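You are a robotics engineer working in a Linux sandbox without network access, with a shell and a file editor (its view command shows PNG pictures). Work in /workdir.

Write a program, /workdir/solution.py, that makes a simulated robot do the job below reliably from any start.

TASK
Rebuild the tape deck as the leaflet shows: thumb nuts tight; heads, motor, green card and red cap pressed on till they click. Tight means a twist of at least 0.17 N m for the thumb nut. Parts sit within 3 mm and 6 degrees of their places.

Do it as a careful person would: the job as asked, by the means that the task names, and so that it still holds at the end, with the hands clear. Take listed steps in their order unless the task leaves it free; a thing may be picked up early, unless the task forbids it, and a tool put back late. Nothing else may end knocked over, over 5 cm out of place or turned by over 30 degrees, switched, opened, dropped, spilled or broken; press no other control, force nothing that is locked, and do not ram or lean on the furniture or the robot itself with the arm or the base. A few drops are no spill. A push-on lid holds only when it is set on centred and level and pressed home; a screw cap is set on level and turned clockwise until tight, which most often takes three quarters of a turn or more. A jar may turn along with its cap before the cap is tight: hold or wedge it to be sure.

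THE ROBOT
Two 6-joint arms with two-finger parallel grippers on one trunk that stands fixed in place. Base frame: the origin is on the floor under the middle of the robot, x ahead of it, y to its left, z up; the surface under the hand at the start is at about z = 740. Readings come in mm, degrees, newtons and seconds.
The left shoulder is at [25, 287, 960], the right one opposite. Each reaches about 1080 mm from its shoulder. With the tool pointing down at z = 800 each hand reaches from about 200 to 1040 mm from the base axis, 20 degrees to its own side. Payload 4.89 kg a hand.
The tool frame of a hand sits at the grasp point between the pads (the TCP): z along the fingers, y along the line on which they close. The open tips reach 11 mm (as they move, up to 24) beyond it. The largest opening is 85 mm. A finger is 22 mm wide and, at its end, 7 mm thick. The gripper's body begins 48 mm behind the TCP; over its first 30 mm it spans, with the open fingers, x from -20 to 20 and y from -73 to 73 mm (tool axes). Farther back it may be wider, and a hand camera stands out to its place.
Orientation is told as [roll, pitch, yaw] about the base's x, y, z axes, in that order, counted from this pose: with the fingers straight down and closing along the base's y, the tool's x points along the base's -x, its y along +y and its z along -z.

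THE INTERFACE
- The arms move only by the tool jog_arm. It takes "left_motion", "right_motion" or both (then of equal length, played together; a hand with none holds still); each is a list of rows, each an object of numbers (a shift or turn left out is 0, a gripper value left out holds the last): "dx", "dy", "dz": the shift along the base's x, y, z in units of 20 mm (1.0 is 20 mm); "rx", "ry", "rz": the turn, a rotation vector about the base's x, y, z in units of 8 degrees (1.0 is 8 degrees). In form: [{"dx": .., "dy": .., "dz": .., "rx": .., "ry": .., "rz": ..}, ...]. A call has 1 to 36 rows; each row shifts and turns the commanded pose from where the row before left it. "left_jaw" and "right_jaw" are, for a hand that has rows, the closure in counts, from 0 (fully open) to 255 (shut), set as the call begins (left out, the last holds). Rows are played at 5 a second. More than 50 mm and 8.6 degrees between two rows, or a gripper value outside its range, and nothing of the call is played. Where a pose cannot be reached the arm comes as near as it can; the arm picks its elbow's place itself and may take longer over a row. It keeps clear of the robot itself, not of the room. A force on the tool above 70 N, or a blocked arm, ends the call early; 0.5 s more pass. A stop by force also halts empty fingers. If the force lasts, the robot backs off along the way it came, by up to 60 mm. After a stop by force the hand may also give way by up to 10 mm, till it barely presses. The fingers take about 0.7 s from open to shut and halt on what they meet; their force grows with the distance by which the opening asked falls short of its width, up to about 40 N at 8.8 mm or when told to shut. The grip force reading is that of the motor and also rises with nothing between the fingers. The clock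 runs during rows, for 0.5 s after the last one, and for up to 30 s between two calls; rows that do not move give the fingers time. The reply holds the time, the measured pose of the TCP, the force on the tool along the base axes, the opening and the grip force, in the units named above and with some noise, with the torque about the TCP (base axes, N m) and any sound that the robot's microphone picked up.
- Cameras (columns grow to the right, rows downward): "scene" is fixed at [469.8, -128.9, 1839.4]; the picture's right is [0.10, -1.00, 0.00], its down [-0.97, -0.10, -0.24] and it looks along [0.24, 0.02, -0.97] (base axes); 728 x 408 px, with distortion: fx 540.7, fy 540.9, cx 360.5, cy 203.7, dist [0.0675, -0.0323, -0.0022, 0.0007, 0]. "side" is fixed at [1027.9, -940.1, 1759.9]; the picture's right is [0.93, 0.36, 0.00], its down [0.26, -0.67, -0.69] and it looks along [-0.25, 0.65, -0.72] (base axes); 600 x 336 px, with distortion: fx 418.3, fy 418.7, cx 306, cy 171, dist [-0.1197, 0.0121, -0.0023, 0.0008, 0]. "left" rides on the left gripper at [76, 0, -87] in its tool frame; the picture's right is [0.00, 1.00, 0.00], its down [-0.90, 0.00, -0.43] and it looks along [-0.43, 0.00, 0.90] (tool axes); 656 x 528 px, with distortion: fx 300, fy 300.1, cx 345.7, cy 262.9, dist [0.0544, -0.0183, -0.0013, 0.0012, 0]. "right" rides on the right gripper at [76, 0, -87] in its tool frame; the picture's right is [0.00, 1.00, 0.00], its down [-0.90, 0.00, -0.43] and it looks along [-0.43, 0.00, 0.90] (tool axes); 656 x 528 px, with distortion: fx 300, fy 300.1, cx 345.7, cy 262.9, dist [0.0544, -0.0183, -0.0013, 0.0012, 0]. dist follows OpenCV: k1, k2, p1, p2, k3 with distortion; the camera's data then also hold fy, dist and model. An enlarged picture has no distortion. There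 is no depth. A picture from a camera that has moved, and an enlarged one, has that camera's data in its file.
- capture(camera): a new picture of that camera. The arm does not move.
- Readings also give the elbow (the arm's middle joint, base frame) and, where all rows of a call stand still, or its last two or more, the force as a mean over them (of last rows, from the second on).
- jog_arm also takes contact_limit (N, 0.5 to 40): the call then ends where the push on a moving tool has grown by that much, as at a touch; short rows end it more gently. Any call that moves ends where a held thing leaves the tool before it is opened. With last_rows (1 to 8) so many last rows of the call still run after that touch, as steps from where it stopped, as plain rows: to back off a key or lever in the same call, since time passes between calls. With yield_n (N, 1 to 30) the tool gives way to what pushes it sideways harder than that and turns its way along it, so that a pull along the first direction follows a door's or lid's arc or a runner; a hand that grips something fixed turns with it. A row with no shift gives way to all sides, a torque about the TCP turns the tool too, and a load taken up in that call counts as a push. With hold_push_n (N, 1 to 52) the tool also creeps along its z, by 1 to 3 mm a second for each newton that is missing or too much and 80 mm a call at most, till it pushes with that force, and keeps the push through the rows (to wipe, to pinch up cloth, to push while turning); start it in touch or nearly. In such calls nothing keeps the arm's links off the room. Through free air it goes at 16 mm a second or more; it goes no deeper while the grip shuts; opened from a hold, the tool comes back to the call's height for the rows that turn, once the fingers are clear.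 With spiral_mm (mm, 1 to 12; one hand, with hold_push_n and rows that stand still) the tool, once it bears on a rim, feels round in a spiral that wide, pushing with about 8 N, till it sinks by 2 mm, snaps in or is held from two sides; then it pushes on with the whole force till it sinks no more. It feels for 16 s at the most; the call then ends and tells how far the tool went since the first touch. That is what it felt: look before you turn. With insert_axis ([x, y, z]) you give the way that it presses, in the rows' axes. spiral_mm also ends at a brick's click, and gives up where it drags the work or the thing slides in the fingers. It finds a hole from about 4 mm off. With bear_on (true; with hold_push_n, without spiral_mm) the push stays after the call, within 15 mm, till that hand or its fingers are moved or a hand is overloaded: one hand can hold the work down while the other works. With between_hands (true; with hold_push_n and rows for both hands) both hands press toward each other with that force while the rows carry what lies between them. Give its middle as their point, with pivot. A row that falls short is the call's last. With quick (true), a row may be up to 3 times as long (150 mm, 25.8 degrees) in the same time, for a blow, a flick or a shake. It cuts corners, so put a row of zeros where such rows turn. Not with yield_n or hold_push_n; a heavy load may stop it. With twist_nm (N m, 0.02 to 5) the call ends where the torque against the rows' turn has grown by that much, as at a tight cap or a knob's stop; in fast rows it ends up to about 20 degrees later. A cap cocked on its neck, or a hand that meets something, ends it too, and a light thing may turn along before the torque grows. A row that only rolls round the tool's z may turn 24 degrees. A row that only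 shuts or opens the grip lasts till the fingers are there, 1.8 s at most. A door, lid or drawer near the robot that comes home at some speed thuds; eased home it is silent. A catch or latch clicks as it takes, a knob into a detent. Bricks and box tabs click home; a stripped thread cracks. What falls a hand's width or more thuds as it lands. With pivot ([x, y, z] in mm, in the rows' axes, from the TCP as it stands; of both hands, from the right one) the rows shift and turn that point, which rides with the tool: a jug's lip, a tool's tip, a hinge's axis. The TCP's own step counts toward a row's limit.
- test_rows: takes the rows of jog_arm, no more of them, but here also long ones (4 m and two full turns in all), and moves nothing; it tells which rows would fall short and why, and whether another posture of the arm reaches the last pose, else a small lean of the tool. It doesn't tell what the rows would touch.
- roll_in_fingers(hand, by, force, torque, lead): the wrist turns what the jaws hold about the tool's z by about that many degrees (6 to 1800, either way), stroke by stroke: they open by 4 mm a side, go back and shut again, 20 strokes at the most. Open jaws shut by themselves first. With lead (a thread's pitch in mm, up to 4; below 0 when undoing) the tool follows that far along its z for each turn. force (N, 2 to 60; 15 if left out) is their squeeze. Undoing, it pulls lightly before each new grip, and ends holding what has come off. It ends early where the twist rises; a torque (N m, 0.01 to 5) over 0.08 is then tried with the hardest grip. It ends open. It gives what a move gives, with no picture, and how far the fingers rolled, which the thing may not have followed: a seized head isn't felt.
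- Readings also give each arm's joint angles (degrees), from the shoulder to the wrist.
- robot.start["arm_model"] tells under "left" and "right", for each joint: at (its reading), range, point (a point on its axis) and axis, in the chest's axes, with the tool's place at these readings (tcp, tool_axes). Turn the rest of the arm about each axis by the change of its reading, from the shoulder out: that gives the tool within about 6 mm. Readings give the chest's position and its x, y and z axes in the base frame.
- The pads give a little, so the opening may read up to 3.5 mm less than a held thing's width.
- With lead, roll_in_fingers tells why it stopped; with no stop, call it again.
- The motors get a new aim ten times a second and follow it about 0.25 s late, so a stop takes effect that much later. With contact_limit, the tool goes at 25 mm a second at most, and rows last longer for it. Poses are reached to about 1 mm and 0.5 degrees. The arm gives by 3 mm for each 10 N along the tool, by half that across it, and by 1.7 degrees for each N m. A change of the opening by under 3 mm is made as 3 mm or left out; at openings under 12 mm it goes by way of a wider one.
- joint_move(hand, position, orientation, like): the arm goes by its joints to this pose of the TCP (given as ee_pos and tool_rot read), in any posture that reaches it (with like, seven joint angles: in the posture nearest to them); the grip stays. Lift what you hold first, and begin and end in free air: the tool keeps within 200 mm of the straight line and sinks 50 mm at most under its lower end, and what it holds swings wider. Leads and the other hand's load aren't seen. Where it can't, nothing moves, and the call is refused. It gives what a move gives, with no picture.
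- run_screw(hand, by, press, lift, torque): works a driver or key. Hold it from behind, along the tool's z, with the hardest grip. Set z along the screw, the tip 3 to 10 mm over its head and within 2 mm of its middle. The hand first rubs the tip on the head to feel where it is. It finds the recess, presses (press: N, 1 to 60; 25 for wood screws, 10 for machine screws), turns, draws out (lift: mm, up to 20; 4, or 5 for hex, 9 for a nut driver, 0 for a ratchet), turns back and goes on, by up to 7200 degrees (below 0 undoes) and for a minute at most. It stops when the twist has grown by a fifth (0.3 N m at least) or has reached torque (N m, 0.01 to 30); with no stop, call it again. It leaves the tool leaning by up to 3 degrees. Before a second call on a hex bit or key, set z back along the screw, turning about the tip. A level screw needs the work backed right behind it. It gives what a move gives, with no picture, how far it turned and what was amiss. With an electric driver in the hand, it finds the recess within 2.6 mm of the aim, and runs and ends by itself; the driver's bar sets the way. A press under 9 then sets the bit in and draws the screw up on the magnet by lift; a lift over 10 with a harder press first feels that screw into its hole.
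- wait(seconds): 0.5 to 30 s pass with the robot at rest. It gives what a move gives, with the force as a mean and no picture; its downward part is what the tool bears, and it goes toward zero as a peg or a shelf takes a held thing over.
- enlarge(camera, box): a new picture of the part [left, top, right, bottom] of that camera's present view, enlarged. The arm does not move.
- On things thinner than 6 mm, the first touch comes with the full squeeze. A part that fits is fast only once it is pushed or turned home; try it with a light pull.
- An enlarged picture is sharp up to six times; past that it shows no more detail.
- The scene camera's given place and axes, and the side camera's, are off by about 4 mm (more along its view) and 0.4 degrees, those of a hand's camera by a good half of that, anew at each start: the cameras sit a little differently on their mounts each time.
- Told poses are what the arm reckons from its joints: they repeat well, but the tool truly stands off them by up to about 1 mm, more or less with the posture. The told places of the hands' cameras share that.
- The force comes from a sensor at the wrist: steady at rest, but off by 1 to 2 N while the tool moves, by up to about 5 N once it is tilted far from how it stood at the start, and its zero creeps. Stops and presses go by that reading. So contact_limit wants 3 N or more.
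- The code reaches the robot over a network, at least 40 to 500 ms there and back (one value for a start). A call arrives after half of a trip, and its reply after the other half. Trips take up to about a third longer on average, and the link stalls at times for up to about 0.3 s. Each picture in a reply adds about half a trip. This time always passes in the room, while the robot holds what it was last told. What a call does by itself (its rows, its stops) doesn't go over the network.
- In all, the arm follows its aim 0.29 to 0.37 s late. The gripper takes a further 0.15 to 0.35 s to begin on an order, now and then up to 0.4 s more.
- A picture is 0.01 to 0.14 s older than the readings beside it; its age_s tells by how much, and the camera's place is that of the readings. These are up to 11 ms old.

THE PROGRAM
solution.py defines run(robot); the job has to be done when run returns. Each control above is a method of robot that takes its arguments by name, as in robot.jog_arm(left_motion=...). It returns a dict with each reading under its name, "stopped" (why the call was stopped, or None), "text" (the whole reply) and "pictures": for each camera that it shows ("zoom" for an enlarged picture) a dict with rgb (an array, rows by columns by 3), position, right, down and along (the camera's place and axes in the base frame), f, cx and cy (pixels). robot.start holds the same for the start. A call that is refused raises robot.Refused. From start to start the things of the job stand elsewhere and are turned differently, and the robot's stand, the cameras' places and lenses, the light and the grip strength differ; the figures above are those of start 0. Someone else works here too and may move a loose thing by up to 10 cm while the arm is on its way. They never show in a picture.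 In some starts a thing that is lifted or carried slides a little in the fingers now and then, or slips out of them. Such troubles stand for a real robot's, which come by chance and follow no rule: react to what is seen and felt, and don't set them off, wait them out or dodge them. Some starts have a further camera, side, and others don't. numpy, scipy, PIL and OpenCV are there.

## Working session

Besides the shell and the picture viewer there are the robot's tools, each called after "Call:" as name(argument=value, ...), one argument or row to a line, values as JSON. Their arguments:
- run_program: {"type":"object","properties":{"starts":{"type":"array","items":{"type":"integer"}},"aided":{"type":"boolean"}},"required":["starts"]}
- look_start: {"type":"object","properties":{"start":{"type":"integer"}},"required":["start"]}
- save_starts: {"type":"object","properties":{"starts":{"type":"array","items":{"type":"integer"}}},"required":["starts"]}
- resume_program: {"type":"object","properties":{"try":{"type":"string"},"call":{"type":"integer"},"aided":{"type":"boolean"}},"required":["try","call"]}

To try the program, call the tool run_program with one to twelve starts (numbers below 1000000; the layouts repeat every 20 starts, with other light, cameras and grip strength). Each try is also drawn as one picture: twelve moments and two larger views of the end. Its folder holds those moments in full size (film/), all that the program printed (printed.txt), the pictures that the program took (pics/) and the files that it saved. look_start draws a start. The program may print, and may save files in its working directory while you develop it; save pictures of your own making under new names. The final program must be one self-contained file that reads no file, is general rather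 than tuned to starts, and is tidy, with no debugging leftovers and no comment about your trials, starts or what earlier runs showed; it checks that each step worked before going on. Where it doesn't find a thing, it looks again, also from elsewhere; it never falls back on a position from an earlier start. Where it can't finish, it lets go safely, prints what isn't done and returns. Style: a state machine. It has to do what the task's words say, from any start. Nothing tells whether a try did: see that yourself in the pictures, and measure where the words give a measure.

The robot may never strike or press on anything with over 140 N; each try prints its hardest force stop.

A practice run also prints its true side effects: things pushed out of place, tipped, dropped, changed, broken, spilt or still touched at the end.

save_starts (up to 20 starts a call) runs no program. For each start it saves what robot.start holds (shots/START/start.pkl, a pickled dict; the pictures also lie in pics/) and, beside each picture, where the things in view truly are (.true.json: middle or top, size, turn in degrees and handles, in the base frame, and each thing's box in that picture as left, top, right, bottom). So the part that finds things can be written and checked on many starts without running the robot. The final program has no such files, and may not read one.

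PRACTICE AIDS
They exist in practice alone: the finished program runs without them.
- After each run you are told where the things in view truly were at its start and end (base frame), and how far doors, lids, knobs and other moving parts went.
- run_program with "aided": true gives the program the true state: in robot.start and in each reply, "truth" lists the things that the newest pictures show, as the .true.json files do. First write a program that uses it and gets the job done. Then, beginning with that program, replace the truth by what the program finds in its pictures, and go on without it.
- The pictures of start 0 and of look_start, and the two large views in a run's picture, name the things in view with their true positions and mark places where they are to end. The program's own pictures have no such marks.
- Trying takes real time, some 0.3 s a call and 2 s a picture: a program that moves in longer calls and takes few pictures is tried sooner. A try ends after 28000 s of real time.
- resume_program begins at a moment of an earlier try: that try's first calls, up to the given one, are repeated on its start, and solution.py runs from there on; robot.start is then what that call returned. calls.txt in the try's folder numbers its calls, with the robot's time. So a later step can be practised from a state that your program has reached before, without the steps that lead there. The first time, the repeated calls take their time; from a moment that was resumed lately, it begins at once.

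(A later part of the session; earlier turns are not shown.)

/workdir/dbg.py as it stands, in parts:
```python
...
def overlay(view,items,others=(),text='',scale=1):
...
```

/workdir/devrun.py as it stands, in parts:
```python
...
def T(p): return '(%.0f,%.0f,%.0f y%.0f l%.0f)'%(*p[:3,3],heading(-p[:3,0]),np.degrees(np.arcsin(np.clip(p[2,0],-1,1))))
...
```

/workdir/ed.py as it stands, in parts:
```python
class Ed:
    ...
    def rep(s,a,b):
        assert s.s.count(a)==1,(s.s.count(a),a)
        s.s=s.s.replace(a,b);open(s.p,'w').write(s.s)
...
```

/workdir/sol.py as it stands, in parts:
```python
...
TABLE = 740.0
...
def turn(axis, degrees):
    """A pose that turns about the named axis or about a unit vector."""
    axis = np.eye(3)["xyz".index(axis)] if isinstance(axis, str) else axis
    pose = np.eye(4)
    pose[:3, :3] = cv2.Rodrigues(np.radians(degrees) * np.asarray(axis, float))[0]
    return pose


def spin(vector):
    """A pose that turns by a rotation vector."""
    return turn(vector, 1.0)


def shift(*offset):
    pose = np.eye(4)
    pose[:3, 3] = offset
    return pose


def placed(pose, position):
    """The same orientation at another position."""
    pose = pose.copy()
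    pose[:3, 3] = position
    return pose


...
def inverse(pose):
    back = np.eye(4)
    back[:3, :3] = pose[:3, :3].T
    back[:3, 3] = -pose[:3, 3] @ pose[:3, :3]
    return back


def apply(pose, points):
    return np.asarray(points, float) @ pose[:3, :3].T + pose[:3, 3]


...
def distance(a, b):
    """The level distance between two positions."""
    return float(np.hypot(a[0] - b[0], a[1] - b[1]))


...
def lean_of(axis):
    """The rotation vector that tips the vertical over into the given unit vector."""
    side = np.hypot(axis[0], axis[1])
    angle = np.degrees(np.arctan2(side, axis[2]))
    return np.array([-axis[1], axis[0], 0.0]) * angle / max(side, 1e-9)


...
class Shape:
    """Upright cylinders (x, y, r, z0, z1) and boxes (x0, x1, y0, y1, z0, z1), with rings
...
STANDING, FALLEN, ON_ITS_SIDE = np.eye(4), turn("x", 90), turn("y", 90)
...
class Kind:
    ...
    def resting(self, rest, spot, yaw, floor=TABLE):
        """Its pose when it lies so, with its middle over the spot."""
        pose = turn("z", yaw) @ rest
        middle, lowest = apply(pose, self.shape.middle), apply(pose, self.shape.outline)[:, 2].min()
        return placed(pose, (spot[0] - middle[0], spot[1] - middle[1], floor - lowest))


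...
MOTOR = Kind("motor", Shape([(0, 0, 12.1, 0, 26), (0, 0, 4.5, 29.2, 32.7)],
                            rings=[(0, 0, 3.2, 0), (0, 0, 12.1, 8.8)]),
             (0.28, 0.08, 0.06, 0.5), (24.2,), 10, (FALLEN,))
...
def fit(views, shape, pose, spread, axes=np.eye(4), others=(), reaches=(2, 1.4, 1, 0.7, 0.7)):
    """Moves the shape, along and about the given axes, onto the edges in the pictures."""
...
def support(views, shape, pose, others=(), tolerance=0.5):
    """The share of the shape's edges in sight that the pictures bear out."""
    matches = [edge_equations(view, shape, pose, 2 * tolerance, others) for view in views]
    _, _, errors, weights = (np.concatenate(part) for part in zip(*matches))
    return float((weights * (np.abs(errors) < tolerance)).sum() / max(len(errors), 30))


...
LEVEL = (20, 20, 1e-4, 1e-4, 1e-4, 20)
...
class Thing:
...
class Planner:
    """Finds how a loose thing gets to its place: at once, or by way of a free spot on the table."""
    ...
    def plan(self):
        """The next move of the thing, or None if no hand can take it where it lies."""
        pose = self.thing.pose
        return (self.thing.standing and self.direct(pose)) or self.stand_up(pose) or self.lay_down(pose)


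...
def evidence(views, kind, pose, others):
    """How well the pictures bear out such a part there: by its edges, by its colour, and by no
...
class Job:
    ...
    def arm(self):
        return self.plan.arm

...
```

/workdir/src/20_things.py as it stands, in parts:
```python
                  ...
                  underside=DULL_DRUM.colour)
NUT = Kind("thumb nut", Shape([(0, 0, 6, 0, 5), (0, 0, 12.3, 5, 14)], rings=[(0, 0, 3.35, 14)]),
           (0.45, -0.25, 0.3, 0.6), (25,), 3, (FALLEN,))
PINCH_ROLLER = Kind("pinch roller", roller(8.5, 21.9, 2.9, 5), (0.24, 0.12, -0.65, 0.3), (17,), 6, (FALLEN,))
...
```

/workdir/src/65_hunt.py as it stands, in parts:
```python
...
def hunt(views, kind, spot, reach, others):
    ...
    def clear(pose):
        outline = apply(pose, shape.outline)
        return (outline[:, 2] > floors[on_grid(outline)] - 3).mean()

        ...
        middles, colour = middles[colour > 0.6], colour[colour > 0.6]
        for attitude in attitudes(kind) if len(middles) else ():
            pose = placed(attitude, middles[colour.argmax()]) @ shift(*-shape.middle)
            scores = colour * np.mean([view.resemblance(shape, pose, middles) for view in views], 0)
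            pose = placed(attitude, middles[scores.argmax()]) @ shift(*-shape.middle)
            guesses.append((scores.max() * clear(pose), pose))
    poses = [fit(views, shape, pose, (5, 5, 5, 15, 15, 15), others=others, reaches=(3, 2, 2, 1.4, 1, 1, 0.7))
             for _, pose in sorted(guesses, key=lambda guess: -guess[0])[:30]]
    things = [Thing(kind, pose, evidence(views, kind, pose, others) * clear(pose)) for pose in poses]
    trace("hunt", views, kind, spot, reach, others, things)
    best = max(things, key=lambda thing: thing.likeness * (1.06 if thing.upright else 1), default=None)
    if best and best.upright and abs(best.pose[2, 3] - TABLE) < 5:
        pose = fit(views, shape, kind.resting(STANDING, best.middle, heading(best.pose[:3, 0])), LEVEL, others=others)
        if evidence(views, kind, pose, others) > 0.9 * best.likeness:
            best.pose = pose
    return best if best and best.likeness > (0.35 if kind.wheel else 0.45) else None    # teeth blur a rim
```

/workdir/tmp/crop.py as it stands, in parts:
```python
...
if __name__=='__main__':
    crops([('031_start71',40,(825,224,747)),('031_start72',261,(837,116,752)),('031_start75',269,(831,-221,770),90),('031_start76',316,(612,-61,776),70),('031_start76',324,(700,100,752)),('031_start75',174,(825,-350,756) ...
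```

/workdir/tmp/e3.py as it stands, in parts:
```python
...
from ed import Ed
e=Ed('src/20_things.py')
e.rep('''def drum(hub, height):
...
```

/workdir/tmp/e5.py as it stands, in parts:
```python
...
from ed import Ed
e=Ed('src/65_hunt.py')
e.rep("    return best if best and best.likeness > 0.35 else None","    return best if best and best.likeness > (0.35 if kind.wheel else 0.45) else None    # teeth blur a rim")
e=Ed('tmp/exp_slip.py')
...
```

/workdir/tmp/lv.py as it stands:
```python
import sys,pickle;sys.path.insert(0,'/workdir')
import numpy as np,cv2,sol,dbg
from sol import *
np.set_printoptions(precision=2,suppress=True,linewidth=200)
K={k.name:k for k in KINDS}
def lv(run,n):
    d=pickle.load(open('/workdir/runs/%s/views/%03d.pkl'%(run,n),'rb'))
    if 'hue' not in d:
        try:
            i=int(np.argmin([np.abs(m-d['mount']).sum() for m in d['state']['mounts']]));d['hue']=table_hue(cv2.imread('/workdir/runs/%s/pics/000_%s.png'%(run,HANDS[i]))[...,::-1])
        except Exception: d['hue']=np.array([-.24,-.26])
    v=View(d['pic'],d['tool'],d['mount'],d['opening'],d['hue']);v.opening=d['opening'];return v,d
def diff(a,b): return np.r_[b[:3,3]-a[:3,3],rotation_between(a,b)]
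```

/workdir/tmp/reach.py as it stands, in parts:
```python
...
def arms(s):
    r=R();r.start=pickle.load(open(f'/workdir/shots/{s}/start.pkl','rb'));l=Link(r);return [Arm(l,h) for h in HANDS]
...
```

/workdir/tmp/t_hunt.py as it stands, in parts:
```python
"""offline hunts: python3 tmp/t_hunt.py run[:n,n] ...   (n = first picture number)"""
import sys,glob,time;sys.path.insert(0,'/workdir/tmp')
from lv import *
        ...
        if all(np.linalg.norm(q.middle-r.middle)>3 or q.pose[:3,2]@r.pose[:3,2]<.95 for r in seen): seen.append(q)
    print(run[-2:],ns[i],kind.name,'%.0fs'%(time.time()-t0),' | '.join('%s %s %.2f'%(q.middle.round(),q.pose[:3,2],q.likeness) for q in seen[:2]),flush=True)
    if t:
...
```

View /workdir/tmp/o.png

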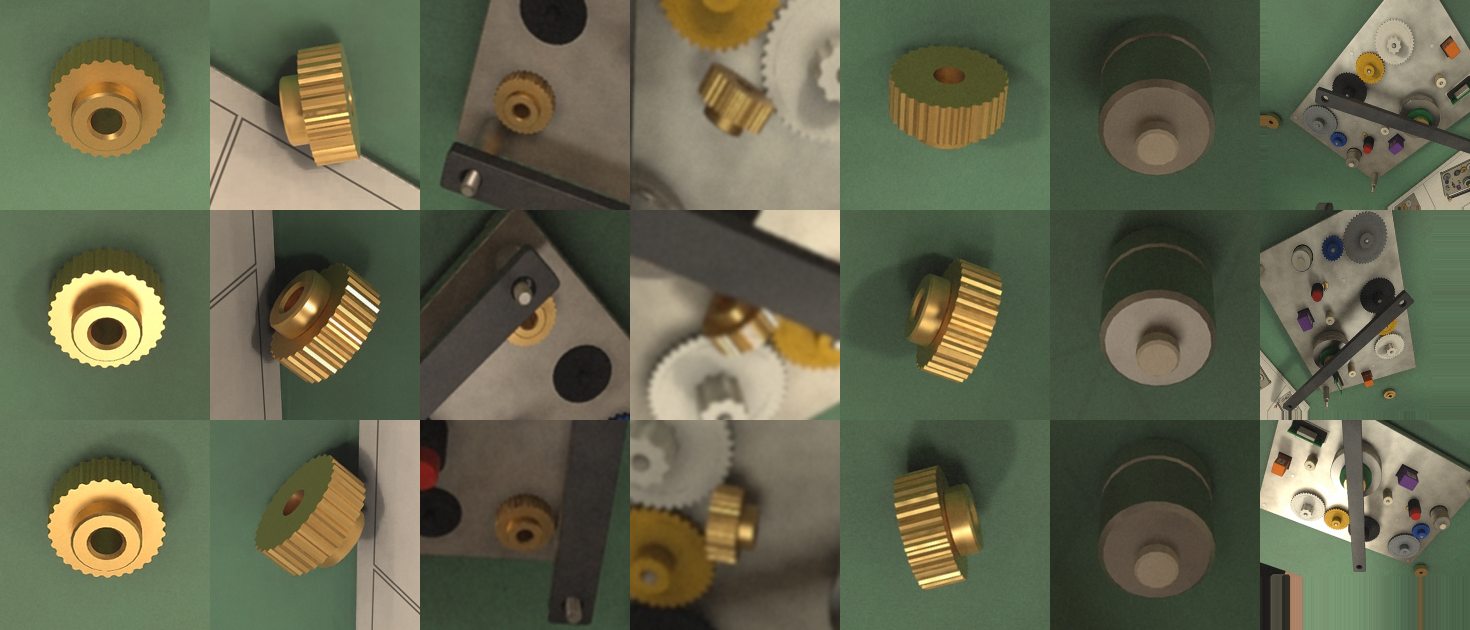

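```bash
cd /workdir && cat > tmp/t1.py <<'EOF'
import sys;sys.path.insert(0,'/workdir/tmp')
from lv import *
C=[('031_start71',40,(825,224,747),(0,0,-1)),('031_start74',43,(900,-275,747),(0,0,-1)),('031_start76',324,(700,100,752),(-.86,.5,0)),('031_start72',261,(837,116,752),(-.69,.72,0)),('031_start76',329,(700,101,747),(0,0,1))]
D=[]
for run,n,p,ax in C:
    vs=[lv(run,n+i)[0] for i in range(3)];ax=np.array(ax,float);ax/=np.linalg.norm(ax)
    D.append((vs,placed(turn('x',180) if ax[2]<-.99 else spin(lean_of(ax)),p)@shift(0,0,-7)))
for r,h,hole in ((6,5,None),(6.5,5,3.3),(6.8,5,3.3),(7,5,3.3),(7.2,5,3.3),(7,4.6,3.3),(7,5.4,3.3),(7,5,3.0),(7,5,3.6)):
    sh=Shape([(0,0,r,0,h),(0,0,12.3,h,14)],rings=[(0,0,3.35,14)]+([(0,0,hole,0)] if hole else []));out=[]
    for vs,p in D:
        q=fit(vs,sh,p,(5,5,5,15,15,15));out.append(np.mean([support([v],sh,q) for v in vs]))
    print(r,h,hole,np.array(out))
vs=[lv('031_start75',174+i)[0] for i in range(3)]
p=MOTOR.resting(STANDING,(825,-350),0);a=fit(vs,MOTOR.shape,p,(5,5,5,15,15,15));b=fit(vs,MOTOR.shape,p,LEVEL)
print(a[:3,3],a[:3,2],b[:3,3],[evidence(vs,MOTOR,q,[]) for q in (a,b)],[support([v],MOTOR.shape,q) for q in (a,b) for v in vs])
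cv2.imwrite('tmp/o.png',np.hstack([cv2.resize(dbg.overlay(v,[(MOTOR.shape,b)],[],scale=2),None,fx=.5,fy=.5)[130:400,190:460] for v in vs]).repeat(2,0).repeat(2,1))
EOF
python3 tmp/t1.py
```

```text
6 5 None [0.61 0.66 0.91 0.82 0.95]
6.5 5 3.3 [0.72 0.82 0.94 0.85 0.95]
6.8 5 3.3 [0.79 0.85 0.93 0.86 0.95]
7 5 3.3 [0.82 0.86 0.95 0.86 0.95]
7.2 5 3.3 [0.82 0.85 0.96 0.87 0.95]
7 4.6 3.3 [0.83 0.87 0.93 0.84 0.94]
7 5.4 3.3 [0.81 0.84 0.92 0.83 0.95]
7 5 3.0 [0.81 0.85 0.95 0.85 0.95]
7 5 3.6 [0.83 0.84 0.94 0.87 0.95]
[ 824.25 -350.03  739.31] [ 0.02 -0.01  1.  ] [ 824.35 -349.97  740.  ] [0.5071690493790345, 0.4235716195025352] [0.6821933388710022, 0.7895413041114807, 0.6184122562408447, 0.7243574857711792, 0.5908206701278687, 0.41735053062438965]
```

View /workdir/tmp/o.png

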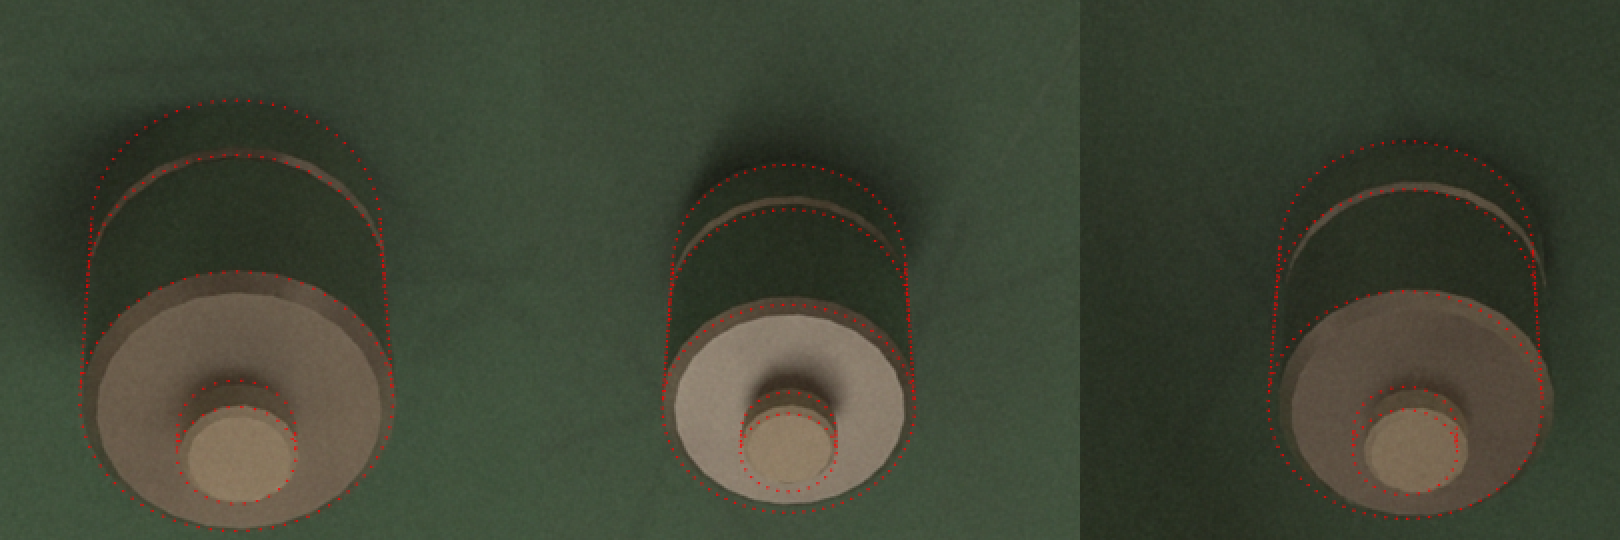

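```bash
cd /workdir && cat > tmp/e6.py <<'EOF'
import sys;sys.path.insert(0,'/workdir')
from ed import Ed
e=Ed('src/20_things.py')
e.rep('''Shape([(0, 0, 6, 0, 5), (0, 0, 12.3, 5, 14)], rings=[(0, 0, 3.35, 14)]),
           (0.45''','''Shape([(0, 0, 7, 0, 5), (0, 0, 12.3, 5, 14)], rings=[(0, 0, 3.35, z) for z in (0, 14)]),
           (0.45''')
e=Ed('src/65_hunt.py')
e.rep("(0.35 if kind.wheel else 0.45) else None    # teeth blur a rim","0.35 else None")
e.rep("> 0.9 * best.likeness","> 0.75 * best.likeness")
e.rep("clear(pose)) for pose in poses]","clear(pose)) for pose in poses\n              if apply(pose, shape.outline)[:, 2].min() > TABLE - 3.5]")
e=Ed('tmp/t_hunt.py')
e.rep("for q in seen[:2]),flush=True)","for q in seen[:2]),'standing' if t and t.standing else '',flush=True)\n    if t and os.environ.get('PLAN'):\n        from reach import arms\n        A=arms(0);sc.loose=[q for q in sc.loose if distance(q.middle,t.middle)>15];st=j.todo[0];q=Thing(kind,t.pose,1)\n        for n in range(4):\n            t0=time.time();p=Planner(sc,A,q,st).plan()\n            if not p or p.mounts: print('     ','ok' if p else 'NONE');break\n            print('     ','%s %.1f w%.0f %s>%s %.0fs'%(p.arm.name[0],p.cost,p.width,devrun.T(p.pick),devrun.T(p.put),time.time()-t0));q.pose=p.put@inverse(p.pick)@q.pose\n")
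e.rep("import sys,glob,time;","import sys,glob,time,os;")
EOF
python3 tmp/e6.py && sh build.sh && (PLAN=1 timeout 550 python3 tmp/t_hunt.py 031_start71:35,40 031_start72:261 031_start75:34,174,269 031_start76:45,316 > tmp/h1.txt 2>&1 & PLAN=1 timeout 550 python3 tmp/t_hunt.py 031_start74:35,38,43,63 031_start73:298 028_start66:23,28 028_start62:22  > tmp/h2.txt 2>&1; wait); cat tmp/h1.txt tmp/h2.txt | cut -c1-150
```

```text
71 35 thumb nut 3s [820. 168. 747.] [-0.  0. -1.] 0.90 | [819. 166. 749.] [0.28 0.46 0.84] 0.42 
      l 6.3 w25 (817,180,766 y-75 l-40)>(825,244,765 y90 l50) 1s
      l 7.0 w25 (825,211,768 y90 l-25)>(825,240,761 y90 l65) 0s
      ok
71 40 thumb nut 3s [825. 224. 747.] [ 0.01 -0.   -1.  ] 0.82 | [826. 225. 748.] [0.57 0.54 0.62] 0.41 
      l 5.7 w25 (813,224,766 y-0 l-40)>(825,244,765 y90 l50) 0s
      l 7.0 w25 (825,211,768 y90 l-25)>(825,240,761 y90 l65) 0s
      ok
72 261 thumb nut 3s [837. 117. 752.] [-0.69  0.72 -0.01] 0.81 | [837. 118. 750.] [-0.71  0.26  0.66] 0.50 
      NONE
75 34 thumb nut 3s [ 912. -312.  747.] [ 0.02 -0.01 -1.  ] 0.81 | [ 911. -313.  749.] [0.21 0.51 0.83] 0.42 
      r 6.4 w25 (900,-315,765 y15 l-41)>(809,-341,765 y-60 l50) 1s
      r 7.4 w25 (793,-313,768 y-60 l-25)>(783,-338,761 y-60 l65) 0s
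      ok
75 174 motor 3s [ 824. -350.  756.] [-0.  0.  1.] 0.51 | [ 825. -350.  759.] [-0.07 -0.01 -1.  ] 0.30 standing
      ok
75 269 thumb nut 3s [ 831. -221.  770.] [ 0.   -0.02 -1.  ] 0.73 | [ 831. -221.  765.] [0.   0.02 1.  ] 0.55 
      NONE
76 45 thumb nut 3s [ 481. -123.  747.] [-0.  0. -1.] 0.89 
      l 6.5 w25 (468,-123,764 y-0 l-50)>(615,91,766 y-30 l40) 1s
      l 5.5 w25 (584,109,765 y-30 l-45)>(613,100,765 y-0 l45) 0s
      ok
76 316 thumb nut 3s [612. -61. 776.] [-1.   -0.02 -0.01] 0.63 | [607. -61. 776.] [1.   0.02 0.01] 0.53 
      l 3.3 w25 (615,-61,793 y1 l10)>(703,99,769 y-30 l10) 1s
      l 5.3 w25 (684,109,765 y-30 l-45)>(707,111,765 y60 l45) 0s
      ok
74 35 thumb nut 6s [ 818. -179.  775.] [ 0.42 -0.14 -0.9 ] 0.90 | [ 820. -180.  770.] [-0.42  0.15  0.9 ] 0.84 
      r 7.2 w25 (824,-180,791 y-14 l14)>(663,-275,765 y-0 l-50) 1s
      r 5.7 w25 (693,-275,765 y0 l45)>(662,-275,765 y0 l-45) 0s
      ok
74 38 thumb nut 4s [ 818. -180.  776.] [ 0.42 -0.13 -0.9 ] 0.89 | [ 821. -180.  771.] [-0.42  0.13  0.9 ] 0.81 
      r 7.0 w25 (824,-181,792 y-15 l14)>(663,-275,765 y-0 l-50) 1s
      r 5.7 w25 (693,-275,765 y0 l45)>(662,-275,765 y0 l-45) 0s
      ok
74 43 thumb nut 3s [ 900. -275.  747.] [-0.01 -0.   -1.  ] 0.86 
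      r 6.2 w25 (886,-275,765 y0 l-50)>(925,-343,766 y-90 l40) 1s
      r 8.2 w25 (925,-307,765 y90 l45)>(914,-318,765 y-30 l-45) 0s
      ok
74 63 thumb nut 3s [638. 199. 747.] [-0.  0. -1.] 0.88 
      l 6.1 w25 (626,199,766 y-0 l-40)>(785,191,765 y60 l50) 0s
      l 6.2 w25 (767,161,767 y60 l-35)>(782,187,764 y60 l55) 0s
      ok
73 298 thumb nut 3s [824. 148. 746.] [-0.01  0.01 -1.  ] 0.75 | [825. 146. 750.] [-0.75 -0.31  0.58] 0.48 
      l 6.4 w25 (811,152,764 y-15 l-49)>(834,215,766 y60 l40) 2s
      l 6.9 w25 (817,186,767 y60 l-35)>(757,162,764 y60 l55) 1s
      ok
66 23 shiny drum half 6s [ 802. -222.  755.] [-0.06 -0.09  0.99] 0.80 
      r 2.4 w38 (803,-221,783 y46 l9)>(829,-300,779 y-0 l15) 0s
      ok
66 28 shiny drum half 5s [ 825. -300.  751.] [-0.  0.  1.] 0.78 standing
      ok
62 22 dull drum half 4s [867.  98. 756.] [ 0.44  0.03 -0.9 ] 0.62 | [862.  98. 765.] [-0.44 -0.03  0.9 ] 0.41 
      l 4.2 w63 (861,98,771 y-2 l-16)>(777,175,768 y0 l10) 1s
      l 9.2 w63 (780,184,762 y60 l66)>(763,182,777 y-30 l-53) 0s
      l 3.4 w23 (791,166,796 y-30 l16)>(764,175,780 y0 l-45) 0s
      ok
```

```bash
cd /workdir && ls && wc -l src/*.py && cat build.sh && cat tmp/wrap.py && cat solution.py && cat devrun.py
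```

```text
__pycache__
an.py
build.sh
dbg.py
devlib.py
devrun.py
ed.py
f.sh
fitch.py
fitch2.py
fitch3.py
fitp.py
g.sh
geo.py
lg.sh
mont.py
pics
runs
shots
sol.py
solution.py
src
start0
tmp
  176 src/10_base.py
  147 src/20_things.py
  274 src/30_vision.py
  274 src/40_scene.py
  162 src/50_arm.py
  239 src/60_plan.py
   69 src/65_hunt.py
  530 src/70_job.py
 1871 total
cat src/*.py > sol.py
import sys; sys.path[:0]=['/workdir','/workdir/tmp']
import devrun
def run(robot): devrun.main(robot)
import sys; sys.path[:0]=['/workdir','/workdir/tmp']
import devrun,exp_slip,sol
sol.SETBACKS=6
def run(robot): devrun.main(robot,body=exp_slip.body_for(2,skip=(),always=(2,9,10,16,17,18)))
"""dev hooks: tracing, checkpoints"""
import sys,os,pickle,time,traceback
sys.path.insert(0,'/workdir')
import numpy as np,cv2
import sol,dbg
from sol import *
np.set_printoptions(precision=2,suppress=True,linewidth=200)
N=[0];calls=[0];JOB=[None]
def save(name,im):
    N[0]+=1;os.makedirs('dbg',exist_ok=True);cv2.imwrite('dbg/%03d_%s.jpg'%(N[0],name.replace(' ','_')),im,[1,88]);return N[0]
def keep(view,**k):
    os.makedirs('views',exist_ok=True)
    pickle.dump(dict(pic=dict(rgb=view.rgb.astype(np.uint8),f=view.focal,cx=view.centre[0],cy=view.centre[1]),tool=view.tool,mount=inverse(view.tool)@view.camera,opening=view.opening,hue=view.hue,**k),open('views/%03d.pkl'%N[0],'wb'))
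def diff(a,b): return np.r_[b[:3,3]-a[:3,3],rotation_between(a,b)]
def P(*a): print(*a,file=LOG,flush=True)
def T(p): return '(%.0f,%.0f,%.0f y%.0f l%.0f)'%(*p[:3,3],heading(-p[:3,0]),np.degrees(np.arcsin(np.clip(p[2,0],-1,1))))
def read(job):
    a=job.arm;r=job.link.readings
    extra=[l for l in r['text'].split('\n') if not l.startswith(('left_','right_','time_s','chest','heard','left joints','right joints','stopped'))]
    return 'open %.1f grip %.0f F %s M %s stop=%s %s'%(a.opening,a.reading('grip_force'),a.reading('wrist_force'),a.reading('moment'),r['stopped'],extra)
def state_of(job):
    sc=job.scene
    if sc is None: return None
    kn=lambda t:(t.kind.name,t.pose,t.kind.shape.outline.max(0),t.likeness)
    return dict(table=np.packbits(sc.table),deck=sc.deck,leaflet=sc.leaflet,mounted=[STEPS.index(s) for s in sc.mounted],loose=[kn(t) for t in sc.loose],mounts=[a.mount for a in job.arms],todo=[STEPS.index(s) for s in job.todo],lens=job.arms[0].lens,hues=[a.hue for a in job.arms])
def restore(job,S):
    sc=Scene.__new__(Scene);job.scene=sc;K={k.name:k for k in KINDS}
    sc.table=np.unpackbits(S['table']).reshape(GRID_SIZE)>0;sc.deck=S['deck'];sc.leaflet=S['leaflet'];sc.mounted=[STEPS[i] for i in S['mounted']]
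    sc.loose=[Thing(K.get(n) or Kind('unknown thing',Shape(boxes=[block(r[0],r[1],0,25)])),p,*l) for n,p,r,*l in S['loose'] if n!='unknown'];job.todo=[STEPS[i] for i in S['todo']]
    for a,m in zip(job.arms,S['mounts']): a.mount=m
    for a,h in zip(job.arms,S.get('hues',())): a.hue=h
def trace(what,job,*a):
    if what=='rise':
        v=job;step,poses,sup,best,oth=a;n=save('rise '+step.kind.name,dbg.overlay(v,[(step.kind.shape,poses[best])],oth));keep(v,what='rise',step=STEPS.index(step),state=state_of(JOB[0]))
        P('  #%d rise'%n,' '.join('%s%.1f:%.2f'%('*'*(i==best),p[2,3]-764-step.place[2],s) for i,(p,s) in enumerate(zip(poses,sup)) if i<4 or i==best));return
    if what=='hunt':
        vs=job;kind,spot,reach,oth,things=a;things=sorted(things,key=lambda t:-t.likeness);ns=[]
        for v in vs: ns.append(save('hunt',dbg.overlay(v,[(kind.shape,t.pose) for t in things[:1]],oth)));keep(v,what='wide',kind=kind.name,spot=spot,reach=reach,state=state_of(JOB[0]),truth=JOB[0].link.readings.get('truth'))
        seen=[]
        for t in things:
            if all(np.linalg.norm(t.middle-q.middle)>3 or t.pose[:3,2]@q.pose[:3,2]<.95 for q in seen): seen.append(t)
        P('  #%d hunt'%ns[0],' | '.join('%s %s %.2f'%(t.middle.round(),t.pose[:3,2],t.likeness) for t in seen[:3]));return
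    if what=='trouble': P('  TROUBLE',a[0],read(job) if job.plan else '');return
    if what=='state':
        nm=a[0].__name__
        P('== %s [%s] call %d t=%.0f real=%.0f'%(nm,job.step.kind.name if job.todo else '',calls[0],job.link.readings['time_s'],time.time()-T0))
        if nm=='choose' and job.held is None: os.makedirs('ck',exist_ok=True);pickle.dump(state_of(job),open('ck/%d.pkl'%calls[0],'wb'))
    elif what=='scene':
        vs=a[0]
        if len(vs)==1:
            n=save('scene',dbg.overlay(vs[0],placements(job.scene.loose)));keep(vs[0],state=state_of(job),what='scene')
            P('  #%d'%n,[(t.kind.name[:9]+('' if t.upright else '_'),round(t.likeness,2)) for t in job.scene.loose if vs[0].inside(vs[0].project(t.middle)[0])])
        else: P('  ',[(t.kind.name[:9]+('' if t.upright else '_'),t.middle[:2].round().tolist(),round(t.likeness,2)) for t in job.scene.loose])
    elif what=='calibrated':
        arm,vs=a;nom=np.eye(4);q=np.radians(25.47);nom[:3,:3]=np.array([[0,1,0],[-np.cos(q),0,-np.sin(q)],[-np.sin(q),0,np.cos(q)]]).T;nom[:3,3]=[76,0,-87]
        P('  mount',arm.name,diff(nom,arm.mount),'deck',job.scene.deck[:3,3],round(heading(job.scene.deck[:,0]),2),'support',np.array([support([v],DECK,job.scene.deck) for v in vs]))
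        for v in vs: P('     resid',diff(job.scene.deck,fit([v],DECK,job.scene.deck,(3,3,3,1e-4,1e-4,1))));save('cal',dbg.overlay(v,[(DECK,job.scene.deck)]));keep(v,deck=job.scene.deck,what='cal',arm=arm.name)
    elif what=='fit':
        v,items=a[:2];n=save('fit '+job.step.kind.name,dbg.overlay(v,items));keep(v,what='fit',kind=job.step.kind.name,poses=[p for s,p in items],state=state_of(job))
        P('  #%d fit'%n,items[0][1][:3,3],'support',[round(support([v],s,p),2) for s,p in items],*a[2:])
    elif what=='plan':
        p=job.plan;P('  plan',p.arm.name,'%.1f w%.0f'%(p.cost,p.width),T(p.pick),T(p.put),'mounts' if p.mounts else 'aside')
    elif what=='read': P('  ',a[0],read(job))
    elif what=='held':
        v,before=a[:2];sh=job.step.kind.shape;n=save('held '+job.step.kind.name,dbg.overlay(v,[(sh,v.tool@job.held)]));keep(v,what='held',kind=job.step.kind.name,before=before,held=job.held,state=state_of(job))
        P('  #%d held'%n,job.held[:3,3],'change',diff(before,job.held),'support %.2f'%support([v],sh,v.tool@job.held),*a[2:])
    elif what=='deck':
        v,before=a[:2];oth=[(job.step.kind.shape,v.tool@job.held),*job.scene.fixtures()[1:-1]] if job.held is not None else job.scene.fixtures()[1:-1]+[(job.step.kind.shape,job.scene.deck@shift(*job.step.place))]
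        n=save('deck',dbg.overlay(v,[(DECK,job.scene.deck)],oth));pl=shift(*job.step.place)
        P('  #%d deck change'%n,diff(before@pl,job.scene.deck@pl),'support %.2f'%support([v],DECK,job.scene.deck,oth))
    elif what=='prerelease':
        if job.held is None: return
        v=job.arm.look_at(around(apply(job.scene.deck,job.step.place),90));d0=job.scene.deck
        oth=job.scene.on_deck(d0)+[(job.step.kind.shape,v.tool@job.held)];d=fit([v],DECK,d0,(5,5,.05,1e-4,1e-4,1),others=oth)
        n=save('pre',dbg.overlay(v,[(DECK,d),oth[-1]],oth[:-1]));keep(v,what='pre',kind=job.step.kind.name,held=job.held,state=state_of(job))
        P('  #%d pre'%n,(inverse(d@shift(*job.step.place))@v.tool@job.held)[:3,3],'support %.2f'%support([v],DECK,d,oth))
    elif what=='seat': P('  ',a[1],'off',diff(a[0],job.arm.pose),read(job))
    else: P('  ',what,*a)
sol.trace=trace
_call=Link.call
def call(self,control,**k):
    calls[0]+=1;r=_call(self,control,**k)
    snd=[l for l in r['text'].split('\n') if l.startswith('heard')]
    if snd: P('   SOUND',calls[0],snd)
    return r
Link.call=call
_vi=View.__init__
def vi(self,picture,tool,mount,opening,hue): _vi(self,picture,tool,mount,opening,hue);self.opening=opening
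View.__init__=vi
def main(robot,resume=None,body=None,skip=(),after=None):
    global LOG,T0
    LOG=open('log.txt','w');T0=time.time();P('wall',time.strftime('%H:%M:%S'))
    try:
        if resume:
            S=pickle.load(open('/workdir/runs/%s/ck/%d.pkl'%resume,'rb'));calls[0]=resume[1]
            robot.start.setdefault('pictures',{})
            for h in HANDS: robot.start['pictures'][h]=S['lens']
            job=Job(robot)
            for a in job.arms: a.hue=table_hue(cv2.imread('/workdir/runs/%s/pics/000_%s.png'%(resume[0],a.name))[...,::-1])
            restore(job,S);sv=job.survey
            def first(): job.survey=sv;return job.choose
            job.survey=first
        else: job=Job(robot)
        JOB[0]=job;job.todo=[s for s in job.todo if STEPS.index(s) not in skip]
        body(job) if body else job.run()
        if after: after(job)
        import resource;P('END real=%.0f wall=%s mem=%d'%(time.time()-T0,time.strftime('%H:%M:%S'),resource.getrusage(0).ru_maxrss/1000))
    except Exception:
        P(traceback.format_exc());print(traceback.format_exc()[-600:])
```

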